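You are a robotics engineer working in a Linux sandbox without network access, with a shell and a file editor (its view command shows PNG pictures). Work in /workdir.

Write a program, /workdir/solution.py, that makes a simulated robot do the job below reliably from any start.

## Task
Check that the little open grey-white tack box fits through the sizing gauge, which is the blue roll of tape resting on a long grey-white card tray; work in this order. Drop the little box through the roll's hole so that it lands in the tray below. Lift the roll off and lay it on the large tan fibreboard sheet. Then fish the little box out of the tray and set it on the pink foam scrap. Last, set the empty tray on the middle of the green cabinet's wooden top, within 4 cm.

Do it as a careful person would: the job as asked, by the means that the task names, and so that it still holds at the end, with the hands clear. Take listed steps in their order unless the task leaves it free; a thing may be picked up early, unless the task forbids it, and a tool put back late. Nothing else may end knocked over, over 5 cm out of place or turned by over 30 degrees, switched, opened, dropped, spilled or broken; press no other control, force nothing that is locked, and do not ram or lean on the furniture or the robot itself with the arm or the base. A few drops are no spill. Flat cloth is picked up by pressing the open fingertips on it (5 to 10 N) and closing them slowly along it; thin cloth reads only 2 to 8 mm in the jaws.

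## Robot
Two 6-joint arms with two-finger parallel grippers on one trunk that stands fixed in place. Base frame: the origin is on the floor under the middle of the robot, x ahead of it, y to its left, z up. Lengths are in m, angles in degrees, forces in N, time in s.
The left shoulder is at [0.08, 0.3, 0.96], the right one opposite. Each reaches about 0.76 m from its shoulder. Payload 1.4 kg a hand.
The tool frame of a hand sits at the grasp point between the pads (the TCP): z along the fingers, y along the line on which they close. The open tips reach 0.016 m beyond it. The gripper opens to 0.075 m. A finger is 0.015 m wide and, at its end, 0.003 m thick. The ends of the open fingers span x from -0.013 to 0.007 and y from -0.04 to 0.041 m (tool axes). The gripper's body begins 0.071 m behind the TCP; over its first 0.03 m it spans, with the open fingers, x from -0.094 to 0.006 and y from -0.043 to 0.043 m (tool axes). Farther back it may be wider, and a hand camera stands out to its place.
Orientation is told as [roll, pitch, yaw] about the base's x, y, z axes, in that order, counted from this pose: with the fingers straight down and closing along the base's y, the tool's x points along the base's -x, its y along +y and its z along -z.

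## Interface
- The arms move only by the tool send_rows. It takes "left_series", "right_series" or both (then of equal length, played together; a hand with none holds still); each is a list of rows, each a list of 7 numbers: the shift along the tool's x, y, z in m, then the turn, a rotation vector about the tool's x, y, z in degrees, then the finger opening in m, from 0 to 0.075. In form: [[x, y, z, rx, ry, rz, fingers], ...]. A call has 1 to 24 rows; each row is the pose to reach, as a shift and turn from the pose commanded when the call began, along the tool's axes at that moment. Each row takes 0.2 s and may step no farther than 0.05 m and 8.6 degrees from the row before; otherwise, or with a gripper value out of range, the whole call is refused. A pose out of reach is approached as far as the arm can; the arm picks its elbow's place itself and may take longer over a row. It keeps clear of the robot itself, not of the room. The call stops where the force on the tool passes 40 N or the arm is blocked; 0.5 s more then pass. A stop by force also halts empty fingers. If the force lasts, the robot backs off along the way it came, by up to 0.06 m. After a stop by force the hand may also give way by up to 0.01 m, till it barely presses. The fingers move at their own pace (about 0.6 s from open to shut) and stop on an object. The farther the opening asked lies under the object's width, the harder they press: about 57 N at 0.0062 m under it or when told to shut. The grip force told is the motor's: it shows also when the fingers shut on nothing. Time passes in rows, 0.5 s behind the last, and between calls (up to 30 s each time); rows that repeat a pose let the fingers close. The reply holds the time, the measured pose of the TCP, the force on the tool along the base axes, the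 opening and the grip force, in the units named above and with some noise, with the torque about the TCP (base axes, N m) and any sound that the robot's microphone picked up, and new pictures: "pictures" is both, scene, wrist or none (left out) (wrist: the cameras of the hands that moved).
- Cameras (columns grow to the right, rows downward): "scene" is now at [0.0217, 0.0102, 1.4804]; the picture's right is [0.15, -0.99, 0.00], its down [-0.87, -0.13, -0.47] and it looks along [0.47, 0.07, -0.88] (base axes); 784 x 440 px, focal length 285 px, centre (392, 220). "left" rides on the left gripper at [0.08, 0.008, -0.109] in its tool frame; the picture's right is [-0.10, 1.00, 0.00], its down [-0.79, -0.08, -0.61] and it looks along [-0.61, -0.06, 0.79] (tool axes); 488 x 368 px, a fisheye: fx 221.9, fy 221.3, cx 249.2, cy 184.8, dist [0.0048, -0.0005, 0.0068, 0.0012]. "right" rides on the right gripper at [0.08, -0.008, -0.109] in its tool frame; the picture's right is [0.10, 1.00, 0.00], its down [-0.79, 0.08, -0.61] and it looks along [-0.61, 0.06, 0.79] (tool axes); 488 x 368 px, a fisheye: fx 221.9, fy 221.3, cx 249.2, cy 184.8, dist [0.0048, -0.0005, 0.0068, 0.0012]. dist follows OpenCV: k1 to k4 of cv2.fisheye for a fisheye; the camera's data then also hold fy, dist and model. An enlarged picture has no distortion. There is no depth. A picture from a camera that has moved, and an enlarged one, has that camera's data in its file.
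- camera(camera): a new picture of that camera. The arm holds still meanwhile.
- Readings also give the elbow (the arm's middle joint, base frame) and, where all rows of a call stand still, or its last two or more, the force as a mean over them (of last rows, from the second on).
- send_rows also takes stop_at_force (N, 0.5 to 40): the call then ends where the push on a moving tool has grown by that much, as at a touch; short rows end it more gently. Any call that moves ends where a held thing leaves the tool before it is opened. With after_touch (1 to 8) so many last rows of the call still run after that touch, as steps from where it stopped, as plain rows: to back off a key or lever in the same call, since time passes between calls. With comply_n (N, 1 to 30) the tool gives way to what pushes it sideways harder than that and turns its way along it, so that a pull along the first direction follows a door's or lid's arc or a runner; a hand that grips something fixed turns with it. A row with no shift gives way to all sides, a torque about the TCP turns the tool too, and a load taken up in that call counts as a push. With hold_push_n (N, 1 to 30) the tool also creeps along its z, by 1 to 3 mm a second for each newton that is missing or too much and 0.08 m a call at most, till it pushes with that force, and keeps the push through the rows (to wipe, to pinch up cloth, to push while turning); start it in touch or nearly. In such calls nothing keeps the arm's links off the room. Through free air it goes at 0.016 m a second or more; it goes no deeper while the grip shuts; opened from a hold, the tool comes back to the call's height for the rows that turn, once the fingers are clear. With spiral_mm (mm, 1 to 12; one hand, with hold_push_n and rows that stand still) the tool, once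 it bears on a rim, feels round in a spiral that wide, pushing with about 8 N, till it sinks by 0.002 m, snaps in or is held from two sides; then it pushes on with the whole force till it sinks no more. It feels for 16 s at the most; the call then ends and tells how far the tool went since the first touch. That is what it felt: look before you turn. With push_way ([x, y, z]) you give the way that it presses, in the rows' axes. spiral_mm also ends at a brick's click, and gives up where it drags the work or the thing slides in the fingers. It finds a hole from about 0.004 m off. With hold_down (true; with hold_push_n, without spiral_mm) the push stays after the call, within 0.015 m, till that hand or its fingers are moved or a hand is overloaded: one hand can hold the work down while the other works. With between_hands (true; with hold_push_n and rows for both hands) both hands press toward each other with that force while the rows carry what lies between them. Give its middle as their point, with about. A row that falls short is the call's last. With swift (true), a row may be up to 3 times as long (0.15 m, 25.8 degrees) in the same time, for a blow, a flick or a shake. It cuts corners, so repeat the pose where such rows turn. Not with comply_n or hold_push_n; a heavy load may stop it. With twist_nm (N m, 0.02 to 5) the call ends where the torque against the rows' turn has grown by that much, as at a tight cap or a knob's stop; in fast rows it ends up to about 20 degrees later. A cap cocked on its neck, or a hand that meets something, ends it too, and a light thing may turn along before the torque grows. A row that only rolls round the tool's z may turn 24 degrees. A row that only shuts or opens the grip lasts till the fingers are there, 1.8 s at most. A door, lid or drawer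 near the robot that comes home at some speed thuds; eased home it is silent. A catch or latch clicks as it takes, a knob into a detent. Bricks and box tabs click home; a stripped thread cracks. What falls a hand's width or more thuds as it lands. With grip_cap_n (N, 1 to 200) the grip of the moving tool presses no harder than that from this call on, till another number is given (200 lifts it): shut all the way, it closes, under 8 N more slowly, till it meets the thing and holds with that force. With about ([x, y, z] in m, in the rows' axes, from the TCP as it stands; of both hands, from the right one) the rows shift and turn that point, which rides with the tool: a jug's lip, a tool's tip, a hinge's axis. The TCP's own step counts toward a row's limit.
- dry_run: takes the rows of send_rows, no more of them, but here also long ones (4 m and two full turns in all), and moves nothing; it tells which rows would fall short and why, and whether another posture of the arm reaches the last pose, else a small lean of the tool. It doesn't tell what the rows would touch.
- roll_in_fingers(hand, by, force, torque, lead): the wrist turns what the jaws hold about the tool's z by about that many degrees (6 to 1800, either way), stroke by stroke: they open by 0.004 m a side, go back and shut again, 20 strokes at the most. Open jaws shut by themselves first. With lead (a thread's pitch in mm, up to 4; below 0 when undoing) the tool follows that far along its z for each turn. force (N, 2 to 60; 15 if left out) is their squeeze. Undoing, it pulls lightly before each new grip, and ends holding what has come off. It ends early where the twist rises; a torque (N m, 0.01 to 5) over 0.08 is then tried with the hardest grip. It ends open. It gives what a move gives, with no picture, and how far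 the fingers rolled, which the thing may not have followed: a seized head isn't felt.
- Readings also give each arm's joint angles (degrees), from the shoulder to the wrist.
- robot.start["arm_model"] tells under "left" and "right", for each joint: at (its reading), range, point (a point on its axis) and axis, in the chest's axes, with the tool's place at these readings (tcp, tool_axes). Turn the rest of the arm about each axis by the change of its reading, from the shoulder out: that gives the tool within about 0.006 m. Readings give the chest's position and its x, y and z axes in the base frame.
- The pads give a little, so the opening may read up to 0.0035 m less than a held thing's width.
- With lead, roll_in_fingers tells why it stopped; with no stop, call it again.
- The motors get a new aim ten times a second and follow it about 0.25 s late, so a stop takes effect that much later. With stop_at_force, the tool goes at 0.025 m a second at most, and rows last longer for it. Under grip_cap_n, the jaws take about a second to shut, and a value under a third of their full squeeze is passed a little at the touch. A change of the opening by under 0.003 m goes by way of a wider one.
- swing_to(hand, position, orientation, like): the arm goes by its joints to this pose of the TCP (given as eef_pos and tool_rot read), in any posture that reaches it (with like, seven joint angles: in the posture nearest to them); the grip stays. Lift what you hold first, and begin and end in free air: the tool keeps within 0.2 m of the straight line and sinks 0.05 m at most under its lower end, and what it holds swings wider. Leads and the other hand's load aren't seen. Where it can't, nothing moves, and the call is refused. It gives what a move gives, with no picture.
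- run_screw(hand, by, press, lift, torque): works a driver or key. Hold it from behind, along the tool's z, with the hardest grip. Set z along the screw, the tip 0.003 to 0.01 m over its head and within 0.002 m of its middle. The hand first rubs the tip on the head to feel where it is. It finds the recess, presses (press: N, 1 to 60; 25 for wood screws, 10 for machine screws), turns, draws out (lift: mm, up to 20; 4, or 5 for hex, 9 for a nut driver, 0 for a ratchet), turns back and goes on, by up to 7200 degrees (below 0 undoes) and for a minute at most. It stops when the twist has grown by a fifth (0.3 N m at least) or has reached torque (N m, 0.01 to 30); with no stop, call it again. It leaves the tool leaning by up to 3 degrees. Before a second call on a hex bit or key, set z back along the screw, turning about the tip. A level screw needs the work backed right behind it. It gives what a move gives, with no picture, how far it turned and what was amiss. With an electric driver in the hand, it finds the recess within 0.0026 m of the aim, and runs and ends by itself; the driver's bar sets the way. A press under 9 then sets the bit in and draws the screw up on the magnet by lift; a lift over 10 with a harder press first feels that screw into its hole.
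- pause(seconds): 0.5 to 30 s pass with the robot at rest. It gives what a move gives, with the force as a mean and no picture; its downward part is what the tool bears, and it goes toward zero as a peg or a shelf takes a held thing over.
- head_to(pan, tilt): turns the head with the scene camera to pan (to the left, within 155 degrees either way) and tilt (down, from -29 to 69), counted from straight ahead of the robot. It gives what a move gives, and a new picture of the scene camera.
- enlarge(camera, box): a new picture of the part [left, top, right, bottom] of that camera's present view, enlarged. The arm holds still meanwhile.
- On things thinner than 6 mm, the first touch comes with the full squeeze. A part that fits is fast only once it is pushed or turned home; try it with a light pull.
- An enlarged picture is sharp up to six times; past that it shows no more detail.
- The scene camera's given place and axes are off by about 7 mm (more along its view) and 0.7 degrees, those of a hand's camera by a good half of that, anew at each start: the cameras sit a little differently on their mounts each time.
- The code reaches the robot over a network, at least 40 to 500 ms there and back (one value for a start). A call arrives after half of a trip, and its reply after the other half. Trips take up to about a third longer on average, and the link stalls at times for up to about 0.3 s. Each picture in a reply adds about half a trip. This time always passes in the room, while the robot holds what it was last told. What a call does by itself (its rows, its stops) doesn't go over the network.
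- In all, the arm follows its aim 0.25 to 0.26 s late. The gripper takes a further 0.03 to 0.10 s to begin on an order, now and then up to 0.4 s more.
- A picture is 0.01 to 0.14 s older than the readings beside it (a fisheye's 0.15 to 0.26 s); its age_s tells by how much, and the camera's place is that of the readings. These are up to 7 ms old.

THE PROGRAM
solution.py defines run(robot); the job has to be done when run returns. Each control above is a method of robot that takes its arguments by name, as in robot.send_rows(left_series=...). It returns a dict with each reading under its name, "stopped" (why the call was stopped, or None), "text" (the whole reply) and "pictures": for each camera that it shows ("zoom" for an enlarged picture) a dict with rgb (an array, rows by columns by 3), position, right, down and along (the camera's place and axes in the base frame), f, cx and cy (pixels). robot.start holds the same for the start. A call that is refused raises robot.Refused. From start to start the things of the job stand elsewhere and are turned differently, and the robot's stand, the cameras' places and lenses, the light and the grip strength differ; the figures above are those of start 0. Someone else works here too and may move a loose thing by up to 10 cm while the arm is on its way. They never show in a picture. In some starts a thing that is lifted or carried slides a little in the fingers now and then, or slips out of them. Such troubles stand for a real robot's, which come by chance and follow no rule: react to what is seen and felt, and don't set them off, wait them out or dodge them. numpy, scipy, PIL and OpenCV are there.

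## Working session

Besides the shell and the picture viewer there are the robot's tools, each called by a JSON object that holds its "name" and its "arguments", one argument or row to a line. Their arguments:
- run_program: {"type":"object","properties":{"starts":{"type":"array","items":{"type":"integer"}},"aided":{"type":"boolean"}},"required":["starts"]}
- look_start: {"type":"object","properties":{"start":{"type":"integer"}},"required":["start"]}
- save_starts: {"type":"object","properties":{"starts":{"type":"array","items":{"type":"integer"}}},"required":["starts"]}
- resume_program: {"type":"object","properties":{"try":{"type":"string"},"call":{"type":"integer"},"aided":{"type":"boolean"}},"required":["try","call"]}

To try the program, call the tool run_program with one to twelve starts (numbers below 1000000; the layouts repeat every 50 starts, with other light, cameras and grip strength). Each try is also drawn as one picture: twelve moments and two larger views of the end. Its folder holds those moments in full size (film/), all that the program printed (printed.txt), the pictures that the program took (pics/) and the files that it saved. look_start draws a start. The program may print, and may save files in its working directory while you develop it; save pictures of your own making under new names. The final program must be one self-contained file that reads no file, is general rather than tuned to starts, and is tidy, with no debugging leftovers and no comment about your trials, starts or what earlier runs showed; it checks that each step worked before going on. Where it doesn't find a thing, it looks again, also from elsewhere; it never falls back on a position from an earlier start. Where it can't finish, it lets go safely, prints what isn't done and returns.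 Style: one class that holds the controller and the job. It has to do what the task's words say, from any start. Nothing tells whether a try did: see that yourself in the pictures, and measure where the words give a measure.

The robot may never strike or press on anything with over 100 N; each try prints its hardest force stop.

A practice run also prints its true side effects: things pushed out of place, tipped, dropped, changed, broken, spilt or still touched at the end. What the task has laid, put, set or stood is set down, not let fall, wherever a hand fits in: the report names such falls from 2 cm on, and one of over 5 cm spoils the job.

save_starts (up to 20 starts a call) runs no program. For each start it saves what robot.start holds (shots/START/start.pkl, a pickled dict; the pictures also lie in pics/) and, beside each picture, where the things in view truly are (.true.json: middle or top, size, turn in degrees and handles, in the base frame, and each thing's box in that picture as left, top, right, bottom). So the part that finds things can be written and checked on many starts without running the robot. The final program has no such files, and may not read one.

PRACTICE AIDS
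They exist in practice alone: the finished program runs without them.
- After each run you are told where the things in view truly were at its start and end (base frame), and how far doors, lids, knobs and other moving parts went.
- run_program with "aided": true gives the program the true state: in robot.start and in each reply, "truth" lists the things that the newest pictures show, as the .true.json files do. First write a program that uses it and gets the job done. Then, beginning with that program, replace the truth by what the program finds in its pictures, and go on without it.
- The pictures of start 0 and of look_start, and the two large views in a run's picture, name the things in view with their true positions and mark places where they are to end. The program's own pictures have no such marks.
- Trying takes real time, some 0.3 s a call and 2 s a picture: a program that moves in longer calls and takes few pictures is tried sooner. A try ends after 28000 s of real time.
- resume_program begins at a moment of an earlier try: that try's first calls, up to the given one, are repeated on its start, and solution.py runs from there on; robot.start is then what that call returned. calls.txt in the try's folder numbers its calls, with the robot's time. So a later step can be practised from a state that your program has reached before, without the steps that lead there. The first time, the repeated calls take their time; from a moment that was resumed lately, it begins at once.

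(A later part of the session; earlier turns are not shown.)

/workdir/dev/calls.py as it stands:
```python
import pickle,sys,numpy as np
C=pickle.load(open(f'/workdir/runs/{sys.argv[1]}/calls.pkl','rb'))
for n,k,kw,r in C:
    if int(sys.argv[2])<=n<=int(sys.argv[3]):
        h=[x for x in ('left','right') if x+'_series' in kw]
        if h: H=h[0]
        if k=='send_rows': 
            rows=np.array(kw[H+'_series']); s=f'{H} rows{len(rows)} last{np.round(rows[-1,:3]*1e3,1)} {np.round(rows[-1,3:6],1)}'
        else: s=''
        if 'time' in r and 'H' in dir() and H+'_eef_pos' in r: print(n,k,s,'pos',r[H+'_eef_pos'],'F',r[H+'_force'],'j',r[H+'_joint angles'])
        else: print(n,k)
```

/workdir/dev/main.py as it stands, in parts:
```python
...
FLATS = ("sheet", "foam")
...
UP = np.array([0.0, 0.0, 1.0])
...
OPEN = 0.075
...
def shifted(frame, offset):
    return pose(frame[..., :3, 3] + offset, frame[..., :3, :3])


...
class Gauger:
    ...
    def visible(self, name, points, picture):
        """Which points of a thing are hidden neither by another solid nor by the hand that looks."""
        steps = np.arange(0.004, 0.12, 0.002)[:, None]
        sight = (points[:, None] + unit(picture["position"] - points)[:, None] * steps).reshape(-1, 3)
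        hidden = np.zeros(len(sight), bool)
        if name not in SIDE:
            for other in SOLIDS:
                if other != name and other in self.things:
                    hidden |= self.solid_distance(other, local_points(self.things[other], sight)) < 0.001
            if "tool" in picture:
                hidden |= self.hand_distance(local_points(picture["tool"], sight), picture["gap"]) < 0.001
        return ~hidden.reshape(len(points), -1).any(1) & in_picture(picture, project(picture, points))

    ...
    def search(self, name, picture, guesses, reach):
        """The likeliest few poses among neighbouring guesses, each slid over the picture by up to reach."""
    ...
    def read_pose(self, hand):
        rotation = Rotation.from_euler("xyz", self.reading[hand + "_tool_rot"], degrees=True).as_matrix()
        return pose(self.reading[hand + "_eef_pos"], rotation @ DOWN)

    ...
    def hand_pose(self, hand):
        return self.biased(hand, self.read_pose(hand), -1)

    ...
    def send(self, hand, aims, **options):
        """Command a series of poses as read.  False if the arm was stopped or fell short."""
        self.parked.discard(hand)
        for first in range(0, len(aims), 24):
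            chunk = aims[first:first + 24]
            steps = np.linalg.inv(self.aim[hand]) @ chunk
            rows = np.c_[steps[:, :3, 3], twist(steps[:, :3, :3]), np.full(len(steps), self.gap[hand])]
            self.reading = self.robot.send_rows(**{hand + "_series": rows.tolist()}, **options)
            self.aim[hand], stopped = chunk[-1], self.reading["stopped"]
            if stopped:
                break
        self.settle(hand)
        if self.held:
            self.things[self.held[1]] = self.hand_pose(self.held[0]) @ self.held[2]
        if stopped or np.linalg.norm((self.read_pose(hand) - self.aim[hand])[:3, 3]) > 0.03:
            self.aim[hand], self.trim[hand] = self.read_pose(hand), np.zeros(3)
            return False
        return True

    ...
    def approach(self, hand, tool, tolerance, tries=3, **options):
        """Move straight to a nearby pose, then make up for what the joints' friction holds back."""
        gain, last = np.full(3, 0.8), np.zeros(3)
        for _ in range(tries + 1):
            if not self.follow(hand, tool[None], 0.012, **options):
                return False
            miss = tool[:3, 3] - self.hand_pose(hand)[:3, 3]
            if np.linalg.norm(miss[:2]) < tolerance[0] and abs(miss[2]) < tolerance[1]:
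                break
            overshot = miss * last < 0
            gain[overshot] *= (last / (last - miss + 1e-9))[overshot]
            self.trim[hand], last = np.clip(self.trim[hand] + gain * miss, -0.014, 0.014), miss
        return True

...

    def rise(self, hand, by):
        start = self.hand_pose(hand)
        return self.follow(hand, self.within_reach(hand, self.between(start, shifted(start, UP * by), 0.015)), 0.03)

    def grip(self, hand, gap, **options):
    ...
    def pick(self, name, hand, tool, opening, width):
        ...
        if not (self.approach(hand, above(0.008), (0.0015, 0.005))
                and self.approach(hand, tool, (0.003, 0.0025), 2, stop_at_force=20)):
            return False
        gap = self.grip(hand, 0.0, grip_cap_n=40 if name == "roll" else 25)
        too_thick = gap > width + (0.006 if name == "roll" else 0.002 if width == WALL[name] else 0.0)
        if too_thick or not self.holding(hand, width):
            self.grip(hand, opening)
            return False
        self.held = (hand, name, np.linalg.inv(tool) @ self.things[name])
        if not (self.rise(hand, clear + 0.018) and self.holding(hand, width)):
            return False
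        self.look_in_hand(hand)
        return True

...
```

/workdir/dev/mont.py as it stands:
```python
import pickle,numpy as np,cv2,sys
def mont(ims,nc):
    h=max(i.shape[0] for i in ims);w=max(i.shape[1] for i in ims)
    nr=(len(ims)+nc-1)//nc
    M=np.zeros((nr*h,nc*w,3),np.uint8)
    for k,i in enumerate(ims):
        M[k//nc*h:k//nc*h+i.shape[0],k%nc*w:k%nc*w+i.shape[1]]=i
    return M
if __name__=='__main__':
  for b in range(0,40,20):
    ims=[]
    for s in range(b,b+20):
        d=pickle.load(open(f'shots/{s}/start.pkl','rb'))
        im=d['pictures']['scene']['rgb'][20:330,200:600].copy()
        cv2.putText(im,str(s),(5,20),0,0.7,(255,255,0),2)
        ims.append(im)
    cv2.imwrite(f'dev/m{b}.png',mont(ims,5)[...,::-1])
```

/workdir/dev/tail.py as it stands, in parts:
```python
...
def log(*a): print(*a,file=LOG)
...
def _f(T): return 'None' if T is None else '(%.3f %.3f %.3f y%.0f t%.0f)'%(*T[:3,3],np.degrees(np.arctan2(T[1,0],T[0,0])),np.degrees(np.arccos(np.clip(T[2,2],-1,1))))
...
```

View /workdir/dev/a.png

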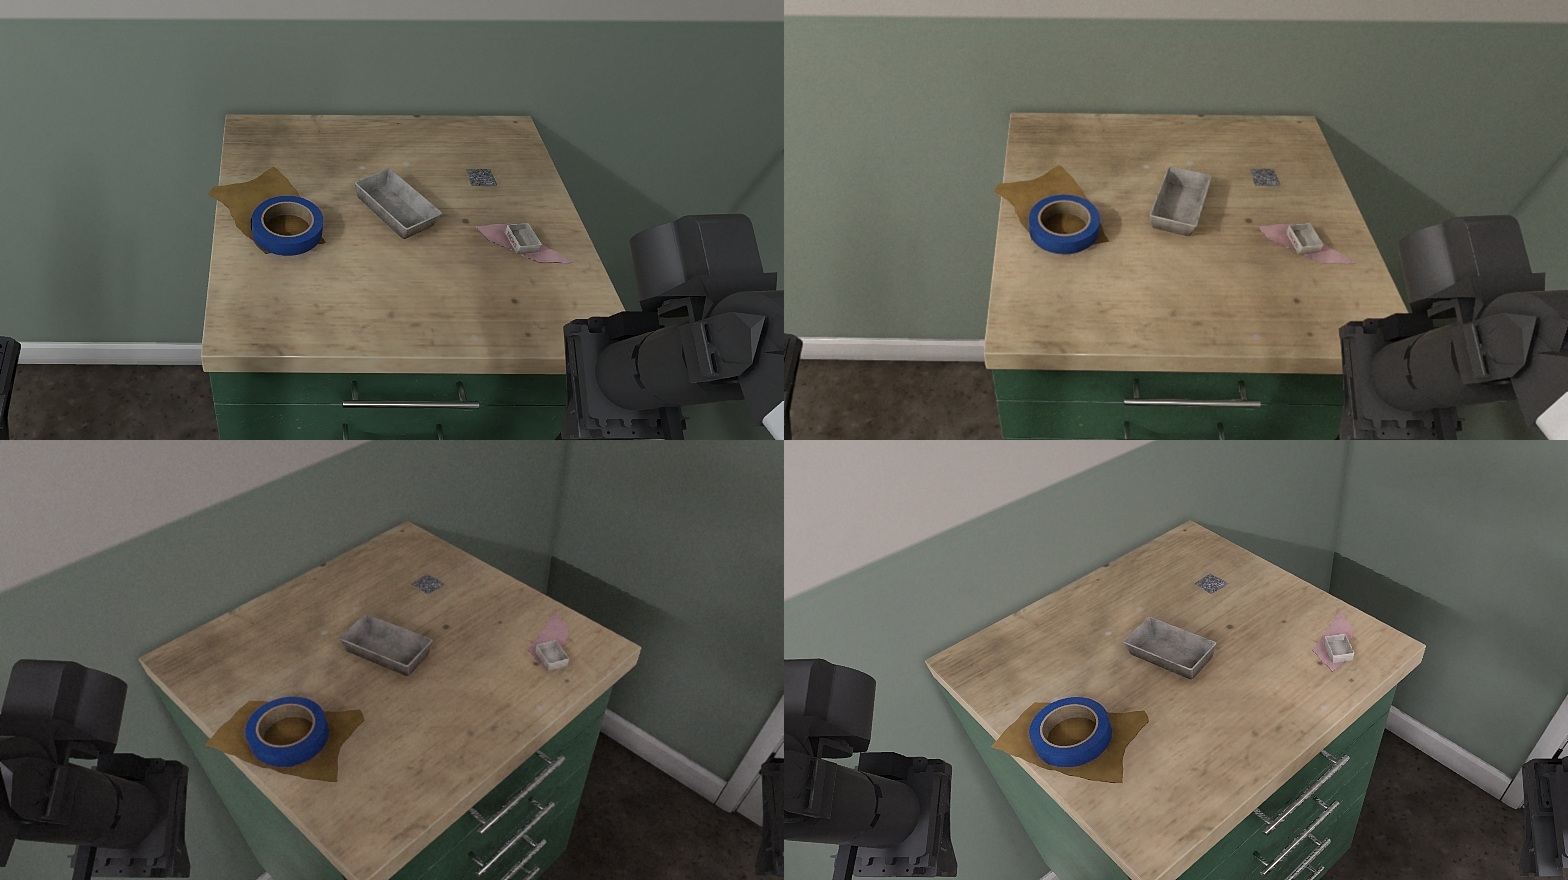

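```bash
cd /workdir/dev; cat show.py; python show.py ../runs/013_start189 85 135 sheet; cd ..; dev/lg 013_start121 70 100 200; dev/lg 013_start157 70 90 200;  dev/lg 013_start157 135 235 200
```

```text
from main import *
import pickle,sys
from mont import mont
def overlay(g,name,T,c,size=440,guess=None,zoom=1.5):
    r=g.radius(name);centre=T[:3,3]
    d=np.linalg.norm(centre-c['position']);along=unit(centre-c['position']);right=unit(np.cross(c['down'],along))
    v=dict(position=c['position'],right=right,down=np.cross(along,right),along=along,f=size/2/(zoom*r)*d,cx=size/2,cy=size/2)
    grid=np.dstack(np.meshgrid(np.arange(size),np.arange(size)))
    px=project(c,c['position']+rays(v,grid));im=sample(c['rgb'],px)*in_picture(c,px)[...,None]
    im=np.ascontiguousarray(im[:,:,::-1]).astype(np.uint8)
    for F,col in ((guess,(0,255,255)),(T,(0,0,255))):
        if F is None: continue
        try: P,p,nm,K,sh=g.seen_edges(name,F,c,v)
        except Exception as e: continue
        for q in p: cv2.circle(im,(int(q[0]*4),int(q[1]*4)),5 if col[1]==0 else 3,col,-1,cv2.LINE_AA,2)
    return im
class R: pass
def blank():
    r=R();r.start=pickle.load(open('/workdir/shots/0/start.pkl','rb'));return Gauger(r)
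if __name__=='__main__':
    # show.py rundir [n_from n_to] [names]
    F=pickle.load(open(sys.argv[1]+'/fits.pkl','rb'));a,b=(int(sys.argv[2]),int(sys.argv[3])) if len(sys.argv)>3 else (0,1e9)
    names=sys.argv[4].split(',') if len(sys.argv)>4 else None
    g=blank();ims=[]
    for i,f in enumerate(F):
        if a<=f['n']<=b and (names is None or f['name'] in names) and f['name']!='top':
            g.things=f['things'];g.outline=f['outline']
            im=overlay(g,f['name'],f['T'],f['picture'],360,f['guess'] if 'tool' in f['picture'] else None,1.8)
            cv2.putText(im,f"#{i} [{f['n']}] {f['name']} q{f['q']:.2f}",(4,16),0,.55,(0,255,0),2);ims.append(im)
    print(len(ims));cv2.imwrite('/workdir/dev/a.png',mont(ims[:20],4 if len(ims)<=12 else 5))
2
[72]   look roll True q0.88  [-1.1 -1.0 1.0] [-0.6 -0.4 0.0] bias [-2.1 4.4 0.6] [0.3 -0.3 0.3] 
[76]     appr True (0.641 -0.199 0.950 h-15 s0 t46) miss [1.4 -0.2 -16.2] calls 4 F [-1.0 -1.2 -1.5]
[77]   look roll True q0.86  [0.3 0.2 -0.3] [-0.1 0.3 0.0] bias [-2.4 4.2 0.9] [0.4 -0.6 0.3] 
[85]     appr True (0.641 -0.199 0.944 h-15 s0 t46) miss [0.3 0.1 -13.4] calls 8 F [5.3 1.4 1.3]
[91]     appr True (0.641 -0.199 0.921 h-15 s0 t46) miss [-0.7 0.1 -11.6] calls 6 F [-1.5 -0.6 -1.4]
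[93]   grip 0.0 0.0202 32.7
[95] GIVE UP ('right', 'roll')
[70]   look roll True q0.86  [2.1 -0.4 0.2] [0.3 0.2 -0.0] bias [7.3 2.4 9.9] [-2.7 -3.1 1.2] 
[79]     appr True (0.643 0.097 0.944 h-0 s0 t48) miss [-0.2 0.6 -2.9] calls 9 F [-0.7 -0.8 -0.8]
[83]     appr True (0.643 0.097 0.921 h-0 s0 t48) miss [0.2 0.1 -1.1] calls 4 F [-0.4 0.8 -1.4]
[85]   grip 0.0 0.0177 38.4
[86] STOP stopped in row 3 (left hand): the held thing left the tool; the commanded pose is now the measured one
[87] GIVE UP ('left', 'roll')
[88]   letgo roll ERR[-7.2 -11.3 42.8]t0 ([0.656, 0.06, 0.912], [0.9, 0.925], -132.0)
[90]   grip 0.033 0.0321 0.1
[136]   grip 0.033 0.0321 0.0
[145] survey True 7 roll(0.562 0.242 0.882 y0 t0)ERR[-6.3 -7.2 -1.5]t0 tray(0.647 0.045 0.885 y43 t0)ERR[-7.3 -6.6 0.0]t0 box(0.647 0.048 0.882 y48 t0)ERR[-6.7 -6.7 0.0]t0 sheet(0.560 0.240 0.872 y0 t
[145] plan box foam ('right', '(0.623 0.046 0.894 h48 s0 t50)', 0.016, 0.0015, 'foam') 2.6s
[148]   mount right [4.2 -0.8 -2.6]
[149]   look box True q0.82 b0.74 [-7.8 -14.4 1.9] [0.5 0.9 0.9] bias [14.2 8.1 -1.9] [-0.9 -0.5 -0.9] 
[149] GIVE UP ('right', 'box')
[154] survey True 5 roll(0.562 0.242 0.882 y0 t0)ERR[-6.3 -7.3 -1.5]t0 tray(0.647 0.045 0.885 y43 t0)ERR[-7.3 -6.6 0.0]t0 box(0.647 0.048 0.882 y48 t0)ERR[-6.7 -6.6 0.0]t0 sheet(0.560 0.240 0.872 y0 t
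[154] plan box foam ('left', '(0.646 0.049 0.892 h-42 s0 t48)', 0.075, 0.05, 'right') 2.6s
[158]   look box True q0.83 b0.64 [-0.5 4.9 -2.3] [-0.1 -0.1 0.4] bias [7.3 2.7 10.4] [-2.4 -2.1 1.3] 
[162]     appr True (0.646 0.049 0.925 h-42 s0 t48) miss [2.0 1.0 10.2] calls 4 F [-3.1 2.2 -1.2]
[163]   look box True q0.92 b0.60 [0.8 -0.9 -0.1] [0.1 -0.4 0.7] bias [6.2 3.2 10.5] [-2.7 -1.7 0.5] 
[165]     appr True (0.646 0.049 0.919 h-42 s0 t48) miss [0.5 -1.2 3.7] calls 2 F [4.4 -1.6 1.1]
[167]     appr True (0.646 0.049 0.892 h-42 s0 t48) miss [0.9 -1.2 -0.1] calls 2 F [8.7 -2.7 0.4]
[169]   grip 0.0 0.0474 22.0
[173]   inhand True q0.65 [0.1 -1.0 -0.1] [0.4 -1.1 0.4] gap 0.0474 ERR[-4.4 -8.3 -0.1]t1
[176]   inhand True q0.77 [-0.5 -0.1 -0.0] [0.3 0.2 0.6] gap 0.0474 ERR[-7.8 -8.4 -2.4]t1
[180]     appr True (0.436 0.094 0.897 h-40 s-0 t46) miss [0.6 -0.3 0.6] calls 4 F [-0.3 -0.4 1.7]
[182]     appr True (0.436 0.094 0.885 h-40 s-0 t46) miss [0.4 0.1 0.6] calls 2 F [0.3 0.2 2.0]
[183]   letgo box ERR[-6.6 -6.9 -2.2]t1 ([0.443, 0.099, 0.878], [0.87, 0.887], 49.0)
[185]   grip 0.059 0.0594 0.0
[195] survey True 8 roll(0.562 0.242 0.882 y0 t0)ERR[-6.3 -7.2 -1.5]t0 tray(0.647 0.046 0.885 y43 t0)ERR[-7.2 -6.5 0.0]t0 box(0.437 0.092 0.878 y49 t0)ERR[-6.3 -7.9 0.0]t0 sheet(0.560 0.240 0.872 y0 t
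[195] plan box foam ('right', '(0.422 0.076 0.888 h49 s0 t46)', 0.066, 0.036, 'foam') 15.2s
[198]   look box True q0.81  [-5.0 2.2 -2.7] [0.1 -0.5 -0.9] bias [16.0 3.0 0.8] [-0.6 -0.0 -0.0] 
[202]     appr True (0.422 0.076 0.911 h49 s0 t46) miss [-0.8 0.5 1.1] calls 4 F [-0.3 1.0 1.7]
[203]   look box True q0.77  [-1.3 1.5 0.4] [-0.3 0.3 0.4] bias [15.8 1.0 0.4] [-0.7 -0.5 -0.5] 
[205]     appr True (0.422 0.076 0.905 h49 s0 t46) miss [-1.2 0.5 0.1] calls 2 F [0.1 -0.2 2.2]
[207]     appr True (0.422 0.076 0.888 h49 s0 t46) miss [-0.5 0.9 1.0] calls 2 F [-0.5 0.5 2.3]
[209]   grip 0.0 0.0342 21.2
[212]   inhand True q0.63 [-2.7 0.3 3.7] [0.1 0.5 -0.5] gap 0.0342 ERR[-4.1 -2.6 0.4]t2
[215]   inhand True q0.71 [1.1 0.4 -0.8] [0.9 -0.2 0.6] gap 0.0342 ERR[-8.4 -0.3 -1.7]t3
[216]   look foam True q0.94  [9.9 -1.5 2.3] [-0.5 0.4 0.2] bias [6.6 4.7 -2.0] [-0.3 -1.0 -0.7] ERR[1.4 -1.9 0.4]t3
[220]     appr True (0.714 -0.165 0.900 h10 s1 t50) miss [-0.1 0.6 3.9] calls 4 F [-8.1 -1.0 0.0]
[222]     appr True (0.714 -0.165 0.888 h10 s1 t50) miss [1.5 0.8 3.9] calls 2 F [5.4 1.3 1.5]
[223]   letgo box ERR[1.3 -2.5 0.1]t5 ([0.739, -0.157, 0.882], [0.872, 0.892], 10.0)
[225]   grip 0.045 0.045 0.0
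[235] survey True 8 roll(0.562 0.242 0.882 y0 t0)ERR[-6.3 -7.3 -1.5]t0 tray(0.647 0.046 0.885 y43 t0)ERR[-7.2 -6.4 0.0]t0 box(0.737 -0.163 0.878 y10 t0)ERR[-1.5 -6.1 -2.0]t0 sheet(0.560 0.240 0.872 y0
[235] plan tray top ('left', '(0.590 0.012 0.896 h-47 s11 t46)', 0.03, 0.0026, 'top') 0.5s
```

View /workdir/dev/a.png

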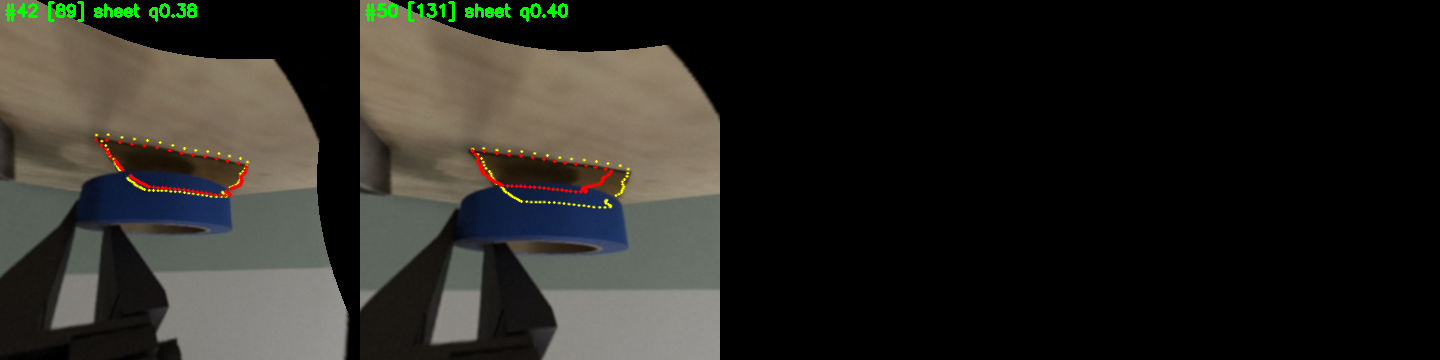

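```bash
cd /workdir; dev/lg 013_start121 95 150 200; python dev/calls.py 013_start121 70 104
```

```text
[95] GIVE UP ('right', 'roll')
[101]     appr True (0.577 -0.076 0.888 h-0 s0 t46) miss [0.7 -0.4 0.9] calls 4 F [-0.1 0.1 0.4]
[102]   letgo roll ERR[10.8 3.6 -11.7]t2 ([0.57, -0.032, 0.892], [0.877, 0.907], -160.0)
[104]   grip 0.033 0.032 0.0
[113] survey True 7 roll(0.578 -0.033 0.882 y-0 t0)ERR[7.5 -1.5 -1.5]t1 tray(0.655 -0.157 0.885 y178 t0)ERR[5.5 -1.3 0.0]t0 box(0.656 -0.158 0.882 y145 t0)ERR[5.7 -1.6 0.0]t0 sheet(0.714 0.008 0.872 y
[113] plan roll sheet ('left', '(0.536 -0.055 0.891 h-60 s0 t46)', 0.046, 0.0165, 'sheet') 5.2s
[116]   mount left [4.1 3.3 -6.5]
[117]   look roll True q0.91  [11.9 -0.1 -0.7] [3.0 -2.4 0.0] bias [-9.6 -7.0 0.7] [-3.8 0.1 -0.0] 
[119]     appr True (0.536 -0.055 0.920 h-60 s0 t46) miss [-0.2 1.3 -7.9] calls 2 F [5.0 -3.3 -0.2]
[120]   look roll True q0.91  [-1.6 -2.0 -0.3] [0.1 -0.0 -0.0] bias [-9.6 -4.4 1.0] [-3.9 0.1 0.0] 
[122]     appr True (0.536 -0.055 0.914 h-60 s0 t46) miss [-0.2 -1.0 -2.6] calls 2 F [4.3 -2.9 0.8]
[126]     appr True (0.536 -0.055 0.891 h-60 s0 t46) miss [0.4 -1.0 1.7] calls 4 F [0.6 -1.9 0.6]
[128]   grip 0.0 0.0182 32.0
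[131]   inhand True q0.88 [0.5 -1.8 1.7] [0.0 0.4 -0.1] gap 0.0182 ERR[8.0 -1.1 0.1]t2
[134]   inhand True q0.83 [0.4 -0.2 -0.4] [0.1 -0.0 -0.1] gap 0.0182 ERR[9.2 1.1 -1.2]t5
[135]   look sheet True q0.70  [-2.5 -2.3 1.9] [0.7 -0.3 -1.4] bias [-8.4 -1.2 -1.0] [-4.7 0.1 1.4] ERR[7.5 -1.8 1.4]t5
[143]     appr True (0.661 -0.014 0.909 h-40 s0 t52) miss [-1.2 0.4 -5.7] calls 8 F [-4.1 1.3 -1.6]
[144] STOP stopped in row 2 (left hand): the force on the tool changed by as much as was asked; the commanded pose now lies on the row's line, as far along as the tool got
[145]     appr False (0.661 -0.014 0.891 h-40 s0 t52) miss [-0.9 -0.3 8.9] calls 2 F [-3.9 0.8 -1.8]
[146] STOP stopped in row 1 (left hand): the force on the tool changed by as much as was asked; the commanded pose now lies on the row's line, as far along as the tool got
[147]     appr False (0.661 -0.014 0.891 h-40 s0 t52) miss [-2.4 0.9 9.2] calls 2 F [-7.7 3.1 -1.3]
[148]   letgo roll ERR[7.4 -3.1 0.8]t4 ([0.684, 0.022, 0.889], [0.872, 0.906], -140.0)
[150]   grip 0.033 0.0331 0.1
70 send_rows right rows12 last[-317.8   99.1  172.5] [  8.7 -20.9  12.3] pos [0.6433, -0.1952, 0.9712] F [5.6, 0.7, 3.5] j [14.4, 45.6, 0.0, 52.2, 38.9, 110.3, 20.6]
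71 pause  pos [0.6432, -0.1952, 0.9707] F [0.3, -0.4, 2.0] j [14.4, 45.7, 0.0, 52.2, 38.9, 110.3, 20.6]
72 enlarge
73 send_rows right rows3 last[22.7  1.2 22.6] [-0.3  0.6  0.3] pos [0.6434, -0.195, 0.9357] F [-9.2, -2.3, -1.0] j [14.4, 45.9, 0.0, 59.3, 32.0, 110.3, 21.1]
74 pause  pos [0.6434, -0.1943, 0.9363] F [-3.3, -0.8, -0.1] j [14.4, 45.9, 0.0, 59.3, 32.0, 110.3, 21.1]
75 send_rows right rows2 last[ -5.6  -1.2 -10.8] [-0.  0.  0.] pos [0.6397, -0.1949, 0.9346] F [3.3, 0.5, -1.3] j [14.5, 45.8, 0.0, 59.3, 33.2, 110.3, 21.1]
76 pause  pos [0.6397, -0.1949, 0.9345] F [-1.0, -1.2, -1.5] j [14.5, 45.9, 0.0, 59.3, 33.2, 110.3, 21.1]
77 enlarge
78 send_rows right rows1 last[ 3.2 -0.5  1.3] [-0.2 -0.3  0.2] pos [0.6387, -0.1953, 0.9317] F [7.4, 1.6, 0.9] j [14.4, 45.3, 0.0, 61.0, 31.8, 110.3, 21.1]
79 pause  pos [0.6386, -0.1953, 0.9315] F [6.0, 0.9, 0.9] j [14.4, 45.4, 0.0, 61.0, 31.8, 110.3, 21.1]
80 send_rows right rows1 last[ 0.3  0.2 -0.4] [-0. -0.  0.] pos [0.6386, -0.1953, 0.9315] F [5.8, 1.2, 1.6] j [14.4, 45.3, 0.0, 61.0, 31.8, 110.3, 21.1]
81 pause  pos [0.6386, -0.1952, 0.9316] F [5.9, 0.8, 1.0] j [14.4, 45.3, 0.0, 61.0, 31.8, 110.3, 21.1]
82 send_rows right rows1 last[ 0.3  0.1 -0.3] [-0. -0.  0.] pos [0.6385, -0.195, 0.9316] F [6.3, 0.9, -0.6] j [14.5, 45.3, 0.0, 61.0, 31.8, 110.3, 21.1]
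83 pause  pos [0.6384, -0.1948, 0.9316] F [6.3, 0.6, 0.3] j [14.5, 45.3, 0.0, 61.0, 31.8, 110.3, 21.1]
84 send_rows right rows1 last[ 0.2 -0.1 -0.2] [-0. -0.  0.] pos [0.6384, -0.1948, 0.9316] F [5.8, 1.5, 0.7] j [14.5, 45.3, 0.0, 61.0, 31.8, 110.3, 21.1]
85 pause  pos [0.6384, -0.1948, 0.9316] F [5.3, 1.4, 1.3] j [14.5, 45.3, 0.0, 61.0, 31.8, 110.3, 21.1]
86 send_rows right rows2 last[16.6 -0.4 15.5] [-0. -0.  0.] pos [0.6373, -0.1949, 0.9107] F [8.3, 1.8, 1.3] j [14.5, 45.3, 0.0, 65.8, 26.8, 110.3, 21.2]
87 pause  pos [0.6373, -0.1949, 0.9106] F [4.8, 1.3, -0.3] j [14.5, 45.3, 0.0, 65.8, 26.8, 110.3, 21.2]
88 send_rows right rows1 last[-0.4  0.1  0.4] [-0. -0.  0.] pos [0.6372, -0.1948, 0.9108] F [0.2, 0.4, -2.4] j [14.5, 45.3, 0.0, 65.8, 26.8, 110.3, 21.2]
89 pause  pos [0.6372, -0.1948, 0.9106] F [1.6, 0.0, -0.6] j [14.5, 45.3, 0.0, 65.8, 26.8, 110.3, 21.2]
90 send_rows right rows1 last[-0.5  0.1  0.5] [-0. -0.  0.] pos [0.6373, -0.1949, 0.9104] F [-4.3, -1.1, -0.4] j [14.5, 45.4, 0.0, 65.8, 26.8, 110.3, 21.2]
91 pause  pos [0.6373, -0.1948, 0.9107] F [-1.5, -0.6, -1.4] j [14.5, 45.4, 0.0, 65.8, 26.8, 110.3, 21.2]
92 send_rows right rows1 last[0. 0. 0.] [-0. -0.  0.] pos [0.6371, -0.1944, 0.9115] F [-3.6, -1.3, 0.0] j [14.6, 45.4, 0.0, 65.6, 27.1, 110.4, 21.4]
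93 pause  pos [0.6373, -0.1952, 0.9114] F [-1.2, -0.6, -0.7] j [14.5, 45.3, 0.0, 65.6, 27.1, 110.3, 21.3]
94 send_rows right rows3 last[-15.7  -0.2 -15. ] [ 0.2  0.6 -0.4] pos [0.6337, -0.1956, 0.9277] F [-6.5, -2.8, -3.8] j [14.5, 45.3, 0.0, 61.3, 32.9, 110.3, 21.3]
95 pause  pos [0.6338, -0.1956, 0.9279] F [-3.5, -1.1, -2.6] j [14.5, 45.3, 0.0, 61.3, 32.9, 110.3, 21.3]
96 send_rows right rows8 last[ 74.3 103.5 -52.8] [-11.5  -1.8  -9.6] pos [0.5757, -0.0736, 0.9144] F [4.4, 2.8, 1.0] j [27.9, 38.3, 0.0, 77.5, 21.1, 109.4, 20.1]
97 pause  pos [0.5756, -0.0736, 0.9142] F [3.1, 1.9, 0.2] j [27.9, 38.3, 0.0, 77.5, 21.1, 109.4, 20.1]
98 send_rows right rows2 last[16.6 -0.3 15.9] [-0.  0.  0.] pos [0.5758, -0.0731, 0.8983] F [1.7, 1.5, 1.1] j [27.9, 39.0, 0.0, 80.4, 17.0, 109.4, 20.1]
99 pause  pos [0.5757, -0.0732, 0.8981] F [0.1, 0.6, 1.1] j [27.9, 39.0, 0.0, 80.4, 17.0, 109.4, 20.1]
100 send_rows right rows1 last[6.6 0.2 3.2] [-0.  0. -0.] pos [0.5737, -0.0733, 0.8903] F [1.6, 0.1, 0.4] j [28.0, 39.2, 0.0, 81.7, 15.6, 109.4, 20.1]
101 pause  pos [0.5736, -0.0733, 0.8902] F [-0.1, 0.1, 0.4] j [28.0, 39.2, 0.0, 81.8, 15.6, 109.4, 20.1]
102 camera
103 send_rows right rows1 last[ 0. -0.  0.] [-0.  0. -0.] pos [0.5757, -0.0718, 0.8916] F [1.2, -0.6, 1.1] j [28.0, 39.2, 0.0, 81.8, 14.8, 109.5, 20.1]
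104 pause  pos [0.5757, -0.0718, 0.8916] F [-0.2, -0.5, 0.8] j [28.1, 39.2, 0.0, 81.8, 14.8, 109.5, 20.1]
```

```bash
cd /workdir; cat > dev/t19.py <<'E'
import glob,re,sys,numpy as np
rows=[]
for run in sorted(sum([glob.glob('runs/%s_*'%b) for b in sys.argv[1:]],[])):
    L=open(run+'/log.txt').read().split('\n');name=None
    for i,l in enumerate(L):
        m=re.match(r'\[\d+\] plan (\w+) (\w+)',l)
        if m: name=m.group(1)+'>'+m.group(2)
        if 'grip 0.0 ' in l:
            a=[x for x in L[:i] if 'appr' in x]
            z=[float(re.search(r'miss \[(\S+) (\S+) (\S+)\]',x).group(3)) for x in a[-3:]]
            rows.append((name,run[5:],z))
for n in sorted({r[0] for r in rows}):
    z=np.array([r[2][-1] for r in rows if r[0]==n]);print(n,len(z),np.round(np.percentile(z,[0,5,25,50,75,95,100]),1),[(r[1],r[2]) for r in rows if r[0]==n and abs(r[2][-1])>4])
E
python dev/t19.py 010 011 012 013
```

```text
box>foam 52 [-1.6 -0.7  0.3  1.4  1.8  2.3  2.7] []
box>roll 48 [-1.  -0.4  0.3  0.8  1.4  2.4  2.5] []
roll>sheet 59 [-11.6  -2.2  -0.4   0.5   1.2   3.4   4.7] [('012_start89', [-3.3, 0.9, 4.4]), ('012_start89', [8.2, -2.8, 4.1]), ('013_start121', [-16.2, -13.4, -11.6]), ('013_start139', [1.1, 3.6, 4.7])]
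tray>top 46 [-2.8 -1.8 -0.4  0.5  1.1  2.1  2.2] []
```

```bash
cd /workdir; cp dev/main.py dev/main_v3.py; python - <<'E'
p='dev/main.py';s=open(p).read()
def rep(a,b):
    global s
    assert s.count(a)==1,(a,s.count(a));s=s.replace(a,b)
rep("steps = np.arange(0.004, 0.12, 0.002)[:, None]","steps = np.arange(0.004, 0.24 if name in FLATS else 0.12, 0.002)[:, None]")
rep("""        if stopped or np.linalg.norm((self.read_pose(hand) - self.aim[hand])[:3, 3]) > 0.03:
""","""        if stopped or np.linalg.norm((self.read_pose(hand) - self.aim[hand])[:3, 3] + self.trim[hand]) > 0.035:
""")
rep("self.trim[hand], last = np.clip(self.trim[hand] + gain * miss, -0.014, 0.014), miss","self.trim[hand], last = np.clip(self.trim[hand] + gain * miss, -0.014, [0.014, 0.014, 0.028]), miss")
rep("""    def rise(self, hand, by):
        start = self.hand_pose(hand)
""","""    def rise(self, hand, by):
        start = self.hand_pose(hand)
        self.trim[hand][2] = np.clip((self.aim[hand] - self.read_pose(hand))[2, 3], 0.0, 0.028)
""")
rep("""        self.held = (hand, name, np.linalg.inv(tool) @ self.things[name])
        if not (self.rise""","""        gripping = shifted(tool, UP * (self.hand_pose(hand) - tool)[2, 3])
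        self.held = (hand, name, np.linalg.inv(gripping) @ self.things[name])
        if not (self.rise""")
open(p,'w').write(s)
E
grep -n "trim" dev/main.py
```

```text
165:        self.trim = {hand: np.zeros(3) for hand in SIDE}
755:        if stopped or np.linalg.norm((self.read_pose(hand) - self.aim[hand])[:3, 3] + self.trim[hand]) > 0.035:
756:            self.aim[hand], self.trim[hand] = self.read_pose(hand), np.zeros(3)
792:        stops = [self.aim[hand], *shifted(self.biased(hand, tools), self.trim[hand])]
806:            self.trim[hand], last = np.clip(self.trim[hand] + gain * miss, -0.014, [0.014, 0.014, 0.028]), miss
822:        self.trim[hand] = np.zeros(3)
827:        self.trim[hand][2] = np.clip((self.aim[hand] - self.read_pose(hand))[2, 3], 0.0, 0.028)
```

```bash
cd /workdir; cat > dev/drop.py <<'E'

# ---- simulated slips (dev only)
class Dev(Dev):
    dropped=set();step=None
    def transfer(s,name,goal):
        s.step=(name,goal);return super().transfer(name,goal)
    def send(s,hand,aims,**o):
        if s.held and len(aims)>=4 and s.step not in s.dropped and np.linalg.norm((aims[-1]-aims[0])[:2,3])>0.04 and not o:
            s.dropped.add(s.step)
            rng=np.random.default_rng(int(s.robot.start['pictures']['scene']['rgb'].sum())+len(s.dropped))
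            f=rng.uniform(0.45,0.95) if s.step[1]=='roll' else rng.uniform(0.15,0.6) if s.step[0]=='roll' else rng.uniform(0.15,0.9)
            k=max(1,int(round(f*len(aims))))
            super().send(hand,aims[:k]);g=s.reading[hand+'_finger_gap']
            s.p('SLIP',s.step,'f%.2f'%f,_f(s.things[s.held[1]]))
            s.gap[hand]=min(OPEN,g+0.012);super().send(hand,s.aim[hand][None])
            s.gap[hand]=0.0;super().send(hand,s.aim[hand][None])
            s.aim[hand]=s.read_pose(hand);s.trim[hand]=np.zeros(3)
            return False
        return super().send(hand,aims,**o)
E
cat dev/main.py dev/tail.py dev/drop.py > solution.py; python -c "import ast;ast.parse(open('solution.py').read())"
```

```text
(no output)
```

{"name": "run_program", "arguments": {
  "starts": [100,101,102,103,104,105,108,110],
  "aided": true
}}

```text
start 100: the program ran to its end; ended at 333 s after 287 calls; force stops 0; side effects: none; picture: runs/014_start100/film.png
truly, at the start (base frame, m): small tack box middle [0.31, -0.107, 0.878], turned 105.0 degrees; white card tray middle [0.514, -0.09, 0.885], turned -135.0 degrees; masking tape middle [0.514, -0.09, 0.912], turned -135.0 degrees; tan fibreboard sheet middle [0.457, 0.122, 0.871], turned 62.0 degrees; pink foam offcut middle [0.625, -0.24, 0.871], turned -135.0 degrees; green cabinet worktop top [0.607, -0.03, 0.87], turned -45.0 degrees; top green cabinet drawer middle [0.56, -0.076, 0.744], slid to 0.0 (shut 0.0, open 0.445); second green cabinet drawer middle [0.56, -0.076, 0.609], slid to 0.0 (shut 0.0, open 0.445); packet of tacks middle [0.797, -0.09, 0.873], turned -135.0 degrees
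truly, at the end (base frame, m): small tack box middle [0.616, -0.244, 0.88], turned 89.0 degrees; white card tray middle [0.609, -0.028, 0.885], turned 169.0 degrees; masking tape middle [0.463, 0.115, 0.884], turned 134.0 degrees; tan fibreboard sheet middle [0.457, 0.121, 0.871], turned 62.0 degrees; pink foam offcut middle [0.627, -0.24, 0.871], turned -136.0 degrees; green cabinet worktop top [0.607, -0.03, 0.87], turned -45.0 degrees; top green cabinet drawer middle [0.56, -0.076, 0.744], slid to 0.0 (shut 0.0, open 0.445)
truly, parts that move: top green cabinet drawer slides from 0 (shut) to 445 (open) mm: 0 at the start, 0 to 0 on the way, 0 at the end; second green cabinet drawer slides from 0 (shut) to 445 (open) mm: 0 at the start, 0 to 0 on the way, 0 at the end; third green cabinet drawer slides from 0 (shut) to 445 (open) mm: 0 at the start, 0 to 0 on the way, 0 at the end
GIVE UP 36 ('right', 'box')
GIVE UP 70 ('right', 'roll')
GIVE UP 149 ('right', 'box')
GIVE UP 233 ('right', 'tray')
Done: the box passed the gauge, and roll, box and tray are in their places.

start 101: the program ran to its end; ended at 399 s after 322 calls; force stops 0; side effects: none; picture: runs/014_start101/film.png
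truly, at the start (base frame, m): small tack box middle [0.407, -0.145, 0.878], turned 147.0 degrees; white card tray middle [0.554, -0.059, 0.885], turned -135.0 degrees; masking tape middle [0.554, -0.059, 0.912], turned -135.0 degrees; tan fibreboard sheet middle [0.359, 0.087, 0.871], turned -55.0 degrees; pink foam offcut middle [0.684, -0.187, 0.871], turned 19.0 degrees; green cabinet worktop top [0.607, 0.041, 0.87], turned -45.0 degrees; top green cabinet drawer middle [0.56, -0.006, 0.744], slid to 0.0 (shut 0.0, open 0.445); second green cabinet drawer middle [0.56, -0.006, 0.609], slid to 0.0 (shut 0.0, open 0.445)
truly, at the end (base frame, m): small tack box middle [0.688, -0.185, 0.88], turned -69.0 degrees; white card tray middle [0.605, 0.042, 0.885], turned -169.0 degrees; masking tape middle [0.346, 0.084, 0.884], turned -50.0 degrees; tan fibreboard sheet middle [0.359, 0.087, 0.871], turned -55.0 degrees; pink foam offcut middle [0.687, -0.186, 0.871], turned 19.0 degrees; green cabinet worktop top [0.607, 0.041, 0.87], turned -45.0 degrees
truly, parts that move: top green cabinet drawer slides from 0 (shut) to 445 (open) mm: 0 at the start, 0 to 0 on the way, 0 at the end; second green cabinet drawer slides from 0 (shut) to 445 (open) mm: 0 at the start, 0 to 0 on the way, 0 at the end; third green cabinet drawer slides from 0 (shut) to 445 (open) mm: 0 at the start, 0 to 0 on the way, 0 at the end
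GIVE UP 36 ('right', 'box')
GIVE UP 115 ('right', 'roll')
GIVE UP 184 ('right', 'box')
GIVE UP 268 ('right', 'tray')
Done: the box passed the gauge, and roll, box and tray are in their places.

start 102: the program ran to its end; ended at 376 s after 350 calls; force stops 0; side effects: none; picture: runs/014_start102/film.png
truly, at the start (base frame, m): small tack box middle [0.33, -0.069, 0.878], turned -75.0 degrees; white card tray middle [0.482, -0.058, 0.885], turned -135.0 degrees; masking tape middle [0.482, -0.058, 0.912], turned -135.0 degrees; tan fibreboard sheet middle [0.382, 0.084, 0.871], turned -135.0 degrees; pink foam offcut middle [0.658, -0.199, 0.871], turned 0.0 degrees; green cabinet worktop top [0.607, -0.03, 0.87], turned -45.0 degrees; top green cabinet drawer middle [0.56, -0.076, 0.744], slid to 0.0 (shut 0.0, open 0.445); second green cabinet drawer middle [0.56, -0.076, 0.609], slid to 0.0 (shut 0.0, open 0.445); packet of tacks middle [0.765, -0.058, 0.873], turned -135.0 degrees
truly, at the end (base frame, m): small tack box middle [0.667, -0.188, 0.88], turned -60.0 degrees; white card tray middle [0.612, -0.028, 0.885], turned -110.0 degrees; masking tape middle [0.368, 0.098, 0.884], turned -139.0 degrees; tan fibreboard sheet middle [0.373, 0.093, 0.871], turned -139.0 degrees; pink foam offcut middle [0.664, -0.198, 0.871], turned 0.0 degrees; green cabinet worktop top [0.607, -0.03, 0.87], turned -45.0 degrees; top green cabinet drawer middle [0.56, -0.076, 0.744], slid to 0.0 (shut 0.0, open 0.445)
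truly, parts that move: top green cabinet drawer slides from 0 (shut) to 445 (open) mm: 0 at the start, 0 to 0 on the way, 0 at the end; second green cabinet drawer slides from 0 (shut) to 445 (open) mm: 0 at the start, 0 to 0 on the way, 0 at the end; third green cabinet drawer slides from 0 (shut) to 445 (open) mm: 0 at the start, 0 to 0 on the way, 0 at the end
GIVE UP 16 ('right', 'box')
GIVE UP 47 ('right', 'box')
GIVE UP 128 ('right', 'roll')
GIVE UP 208 ('right', 'box')
GIVE UP 294 ('right', 'tray')
Done: the box passed the gauge, and roll, box and tray are in their places.

start 103: the program ran to its end; ended at 523 s after 439 calls; force stops 0; side effects: none; picture: runs/014_start103/film.png
truly, at the start (base frame, m): small tack box middle [0.355, -0.058, 0.878], turned 159.0 degrees; white card tray middle [0.547, -0.122, 0.885], turned -135.0 degrees; masking tape middle [0.547, -0.122, 0.912], turned -135.0 degrees; tan fibreboard sheet middle [0.421, 0.086, 0.871], turned -126.0 degrees; pink foam offcut middle [0.57, -0.28, 0.871], turned -171.0 degrees; green cabinet worktop top [0.607, -0.03, 0.87], turned -45.0 degrees; top green cabinet drawer middle [0.56, -0.076, 0.744], slid to 0.0 (shut 0.0, open 0.445); second green cabinet drawer middle [0.56, -0.076, 0.609], slid to 0.0 (shut 0.0, open 0.445)
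truly, at the end (base frame, m): small tack box middle [0.574, -0.283, 0.88], turned -156.0 degrees; white card tray middle [0.593, -0.053, 0.885], turned 177.0 degrees; masking tape middle [0.417, 0.099, 0.884], turned -45.0 degrees; tan fibreboard sheet middle [0.422, 0.088, 0.871], turned -126.0 degrees; pink foam offcut middle [0.577, -0.278, 0.871], turned -171.0 degrees; green cabinet worktop top [0.607, -0.03, 0.87], turned -45.0 degrees; top green cabinet drawer middle [0.56, -0.076, 0.744], slid to 0.0 (shut 0.0, open 0.445)
truly, parts that move: top green cabinet drawer slides from 0 (shut) to 445 (open) mm: 0 at the start, 0 to 0 on the way, 0 at the end; second green cabinet drawer slides from 0 (shut) to 445 (open) mm: 0 at the start, 0 to 0 on the way, 0 at the end; third green cabinet drawer slides from 0 (shut) to 445 (open) mm: 0 at the start, 0 to 0 on the way, 0 at the end
GIVE UP 37 ('right', 'box')
GIVE UP 175 ('right', 'roll')
GIVE UP 261 ('right', 'box')
GIVE UP 297 ('right', 'box')
GIVE UP 428 ('right', 'tray')
Done: the box passed the gauge, and roll, box and tray are in their places.

start 104: the program ran to its end; ended at 565 s after 449 calls; force stops 0; side effects: none; picture: runs/014_start104/film.png
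truly, at the start (base frame, m): small tack box middle [0.382, -0.103, 0.878], turned -157.0 degrees; white card tray middle [0.506, -0.011, 0.885], turned -135.0 degrees; masking tape middle [0.506, -0.011, 0.912], turned -135.0 degrees; tan fibreboard sheet middle [0.405, 0.131, 0.871], turned -135.0 degrees; pink foam offcut middle [0.652, -0.253, 0.871], turned 163.0 degrees; green cabinet worktop top [0.607, 0.041, 0.87], turned -45.0 degrees; top green cabinet drawer middle [0.56, -0.006, 0.744], slid to 0.0 (shut 0.0, open 0.445); second green cabinet drawer middle [0.56, -0.006, 0.609], slid to 0.0 (shut 0.0, open 0.445)
truly, at the end (base frame, m): small tack box middle [0.651, -0.258, 0.88], turned -159.0 degrees; white card tray middle [0.607, 0.036, 0.885], turned -179.0 degrees; masking tape middle [0.405, 0.144, 0.884], turned -160.0 degrees; tan fibreboard sheet middle [0.405, 0.131, 0.871], turned -135.0 degrees; pink foam offcut middle [0.655, -0.254, 0.871], turned 163.0 degrees; green cabinet worktop top [0.607, 0.041, 0.87], turned -45.0 degrees
truly, parts that move: top green cabinet drawer slides from 0 (shut) to 445 (open) mm: 0 at the start, 0 to 0 on the way, 0 at the end; second green cabinet drawer slides from 0 (shut) to 445 (open) mm: 0 at the start, 0 to 0 on the way, 0 at the end; third green cabinet drawer slides from 0 (shut) to 445 (open) mm: 0 at the start, 0 to 0 on the way, 0 at the end
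GIVE UP 37 ('right', 'box')
GIVE UP 113 ('left', 'box')
GIVE UP 246 ('left', 'roll')
GIVE UP 320 ('right', 'box')
GIVE UP 401 ('left', 'tray')
Done: the box passed the gauge, and roll, box and tray are in their places.

start 105: the program ran to its end; ended at 511 s after 396 calls; force stops 0; side effects: none; picture: runs/014_start105/film.png
truly, at the start (base frame, m): small tack box middle [0.412, -0.14, 0.878], turned -118.0 degrees; white card tray middle [0.501, -0.006, 0.885], turned -135.0 degrees; masking tape middle [0.501, -0.006, 0.912], turned -135.0 degrees; tan fibreboard sheet middle [0.423, 0.179, 0.871], turned 33.0 degrees; pink foam offcut middle [0.56, -0.188, 0.871], turned -43.0 degrees; green cabinet worktop top [0.607, 0.041, 0.87], turned -45.0 degrees; top green cabinet drawer middle [0.56, -0.006, 0.744], slid to 0.0 (shut 0.0, open 0.445); second green cabinet drawer middle [0.56, -0.006, 0.609], slid to 0.0 (shut 0.0, open 0.445)
truly, at the end (base frame, m): small tack box middle [0.55, -0.182, 0.88], turned -120.0 degrees; white card tray middle [0.611, 0.039, 0.885], turned -160.0 degrees; masking tape middle [0.425, 0.163, 0.884], turned -34.0 degrees; tan fibreboard sheet middle [0.424, 0.179, 0.871], turned 33.0 degrees; pink foam offcut middle [0.564, -0.191, 0.871], turned -43.0 degrees; green cabinet worktop top [0.607, 0.041, 0.87], turned -45.0 degrees
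truly, parts that move: top green cabinet drawer slides from 0 (shut) to 445 (open) mm: 0 at the start, 0 to 0 on the way, 0 at the end; second green cabinet drawer slides from 0 (shut) to 445 (open) mm: 0 at the start, 0 to 0 on the way, 0 at the end; third green cabinet drawer slides from 0 (shut) to 445 (open) mm: 0 at the start, 0 to 0 on the way, 0 at the end
GIVE UP 20 ('right', 'box')
GIVE UP 51 ('right', 'box')
GIVE UP 139 ('left', 'roll')
GIVE UP 213 ('right', 'box')
GIVE UP 334 ('left', 'tray')
Done: the box passed the gauge, and roll, box and tray are in their places.

start 108: the program ran to its end; ended at 499 s after 368 calls; force stops 0; side effects: none; picture: runs/014_start108/film.png
truly, at the start (base frame, m): small tack box middle [0.374, -0.025, 0.878], turned 116.0 degrees; white card tray middle [0.538, -0.028, 0.885], turned -135.0 degrees; masking tape middle [0.538, -0.028, 0.912], turned -135.0 degrees; tan fibreboard sheet middle [0.465, 0.189, 0.871], turned 138.0 degrees; pink foam offcut middle [0.637, -0.09, 0.871], turned 175.0 degrees; green cabinet worktop top [0.642, 0.076, 0.87], turned -45.0 degrees; top green cabinet drawer middle [0.595, 0.03, 0.744], slid to 0.0 (shut 0.0, open 0.445)
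truly, at the end (base frame, m): small tack box middle [0.646, -0.094, 0.88], turned 21.0 degrees; white card tray middle [0.647, 0.076, 0.885], turned -170.0 degrees; masking tape middle [0.478, 0.191, 0.884], turned -105.0 degrees; tan fibreboard sheet middle [0.465, 0.19, 0.871], turned 138.0 degrees; pink foam offcut middle [0.644, -0.089, 0.871], turned 175.0 degrees; green cabinet worktop top [0.642, 0.076, 0.87], turned -45.0 degrees
truly, parts that move: top green cabinet drawer slides from 0 (shut) to 445 (open) mm: 0 at the start, 0 to 0 on the way, 0 at the end; second green cabinet drawer slides from 0 (shut) to 445 (open) mm: 0 at the start, 0 to 0 on the way, 0 at the end; third green cabinet drawer slides from 0 (shut) to 445 (open) mm: 0 at the start, 0 to 0 on the way, 0 at the end
GIVE UP 39 ('right', 'box')
GIVE UP 117 ('left', 'roll')
GIVE UP 146 ('left', 'roll')
GIVE UP 224 ('right', 'box')
GIVE UP 306 ('left', 'tray')
Done: the box passed the gauge, and roll, box and tray are in their places.

start 110: the program ran to its end; ended at 123 s after 107 calls; force stops 0; side effects: none; picture: runs/014_start110/film.png
truly, at the start (base frame, m): small tack box middle [0.416, -0.034, 0.878], turned 161.0 degrees; white card tray middle [0.559, -0.064, 0.885], turned -135.0 degrees; masking tape middle [0.559, -0.064, 0.912], turned -135.0 degrees; tan fibreboard sheet middle [0.45, 0.187, 0.871], turned -129.0 degrees; pink foam offcut middle [0.676, -0.119, 0.871], turned -163.0 degrees; green cabinet worktop top [0.607, 0.041, 0.87], turned -45.0 degrees; top green cabinet drawer middle [0.56, -0.006, 0.744], slid to 0.0 (shut 0.0, open 0.445); second green cabinet drawer middle [0.56, -0.006, 0.609], slid to 0.0 (shut 0.0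, open 0.445)
truly, at the end (base frame, m): small tack box middle [0.5, -0.01, 0.888], turned -107.0 degrees; white card tray middle [0.559, -0.067, 0.885], turned -136.0 degrees; masking tape middle [0.518, 0.029, 0.903], turned -117.0 degrees; tan fibreboard sheet middle [0.45, 0.187, 0.871], turned -129.0 degrees; pink foam offcut middle [0.676, -0.119, 0.871], turned -163.0 degrees; green cabinet worktop top [0.607, 0.041, 0.87], turned -45.0 degrees
truly, parts that move: top green cabinet drawer slides from 0 (shut) to 445 (open) mm: 0 at the start, 0 to 0 on the way, 0 at the end; second green cabinet drawer slides from 0 (shut) to 445 (open) mm: 0 at the start, 0 to 0 on the way, 0 at the end; third green cabinet drawer slides from 0 (shut) to 445 (open) mm: 0 at the start, 0 to 0 on the way, 0 at the end
GIVE UP 37 ('right', 'box')
GIVE UP 79 ('left', 'roll')
Not done: lay the roll on the fibreboard sheet; set the box on the foam scrap; set the tray on the middle of the top.
```

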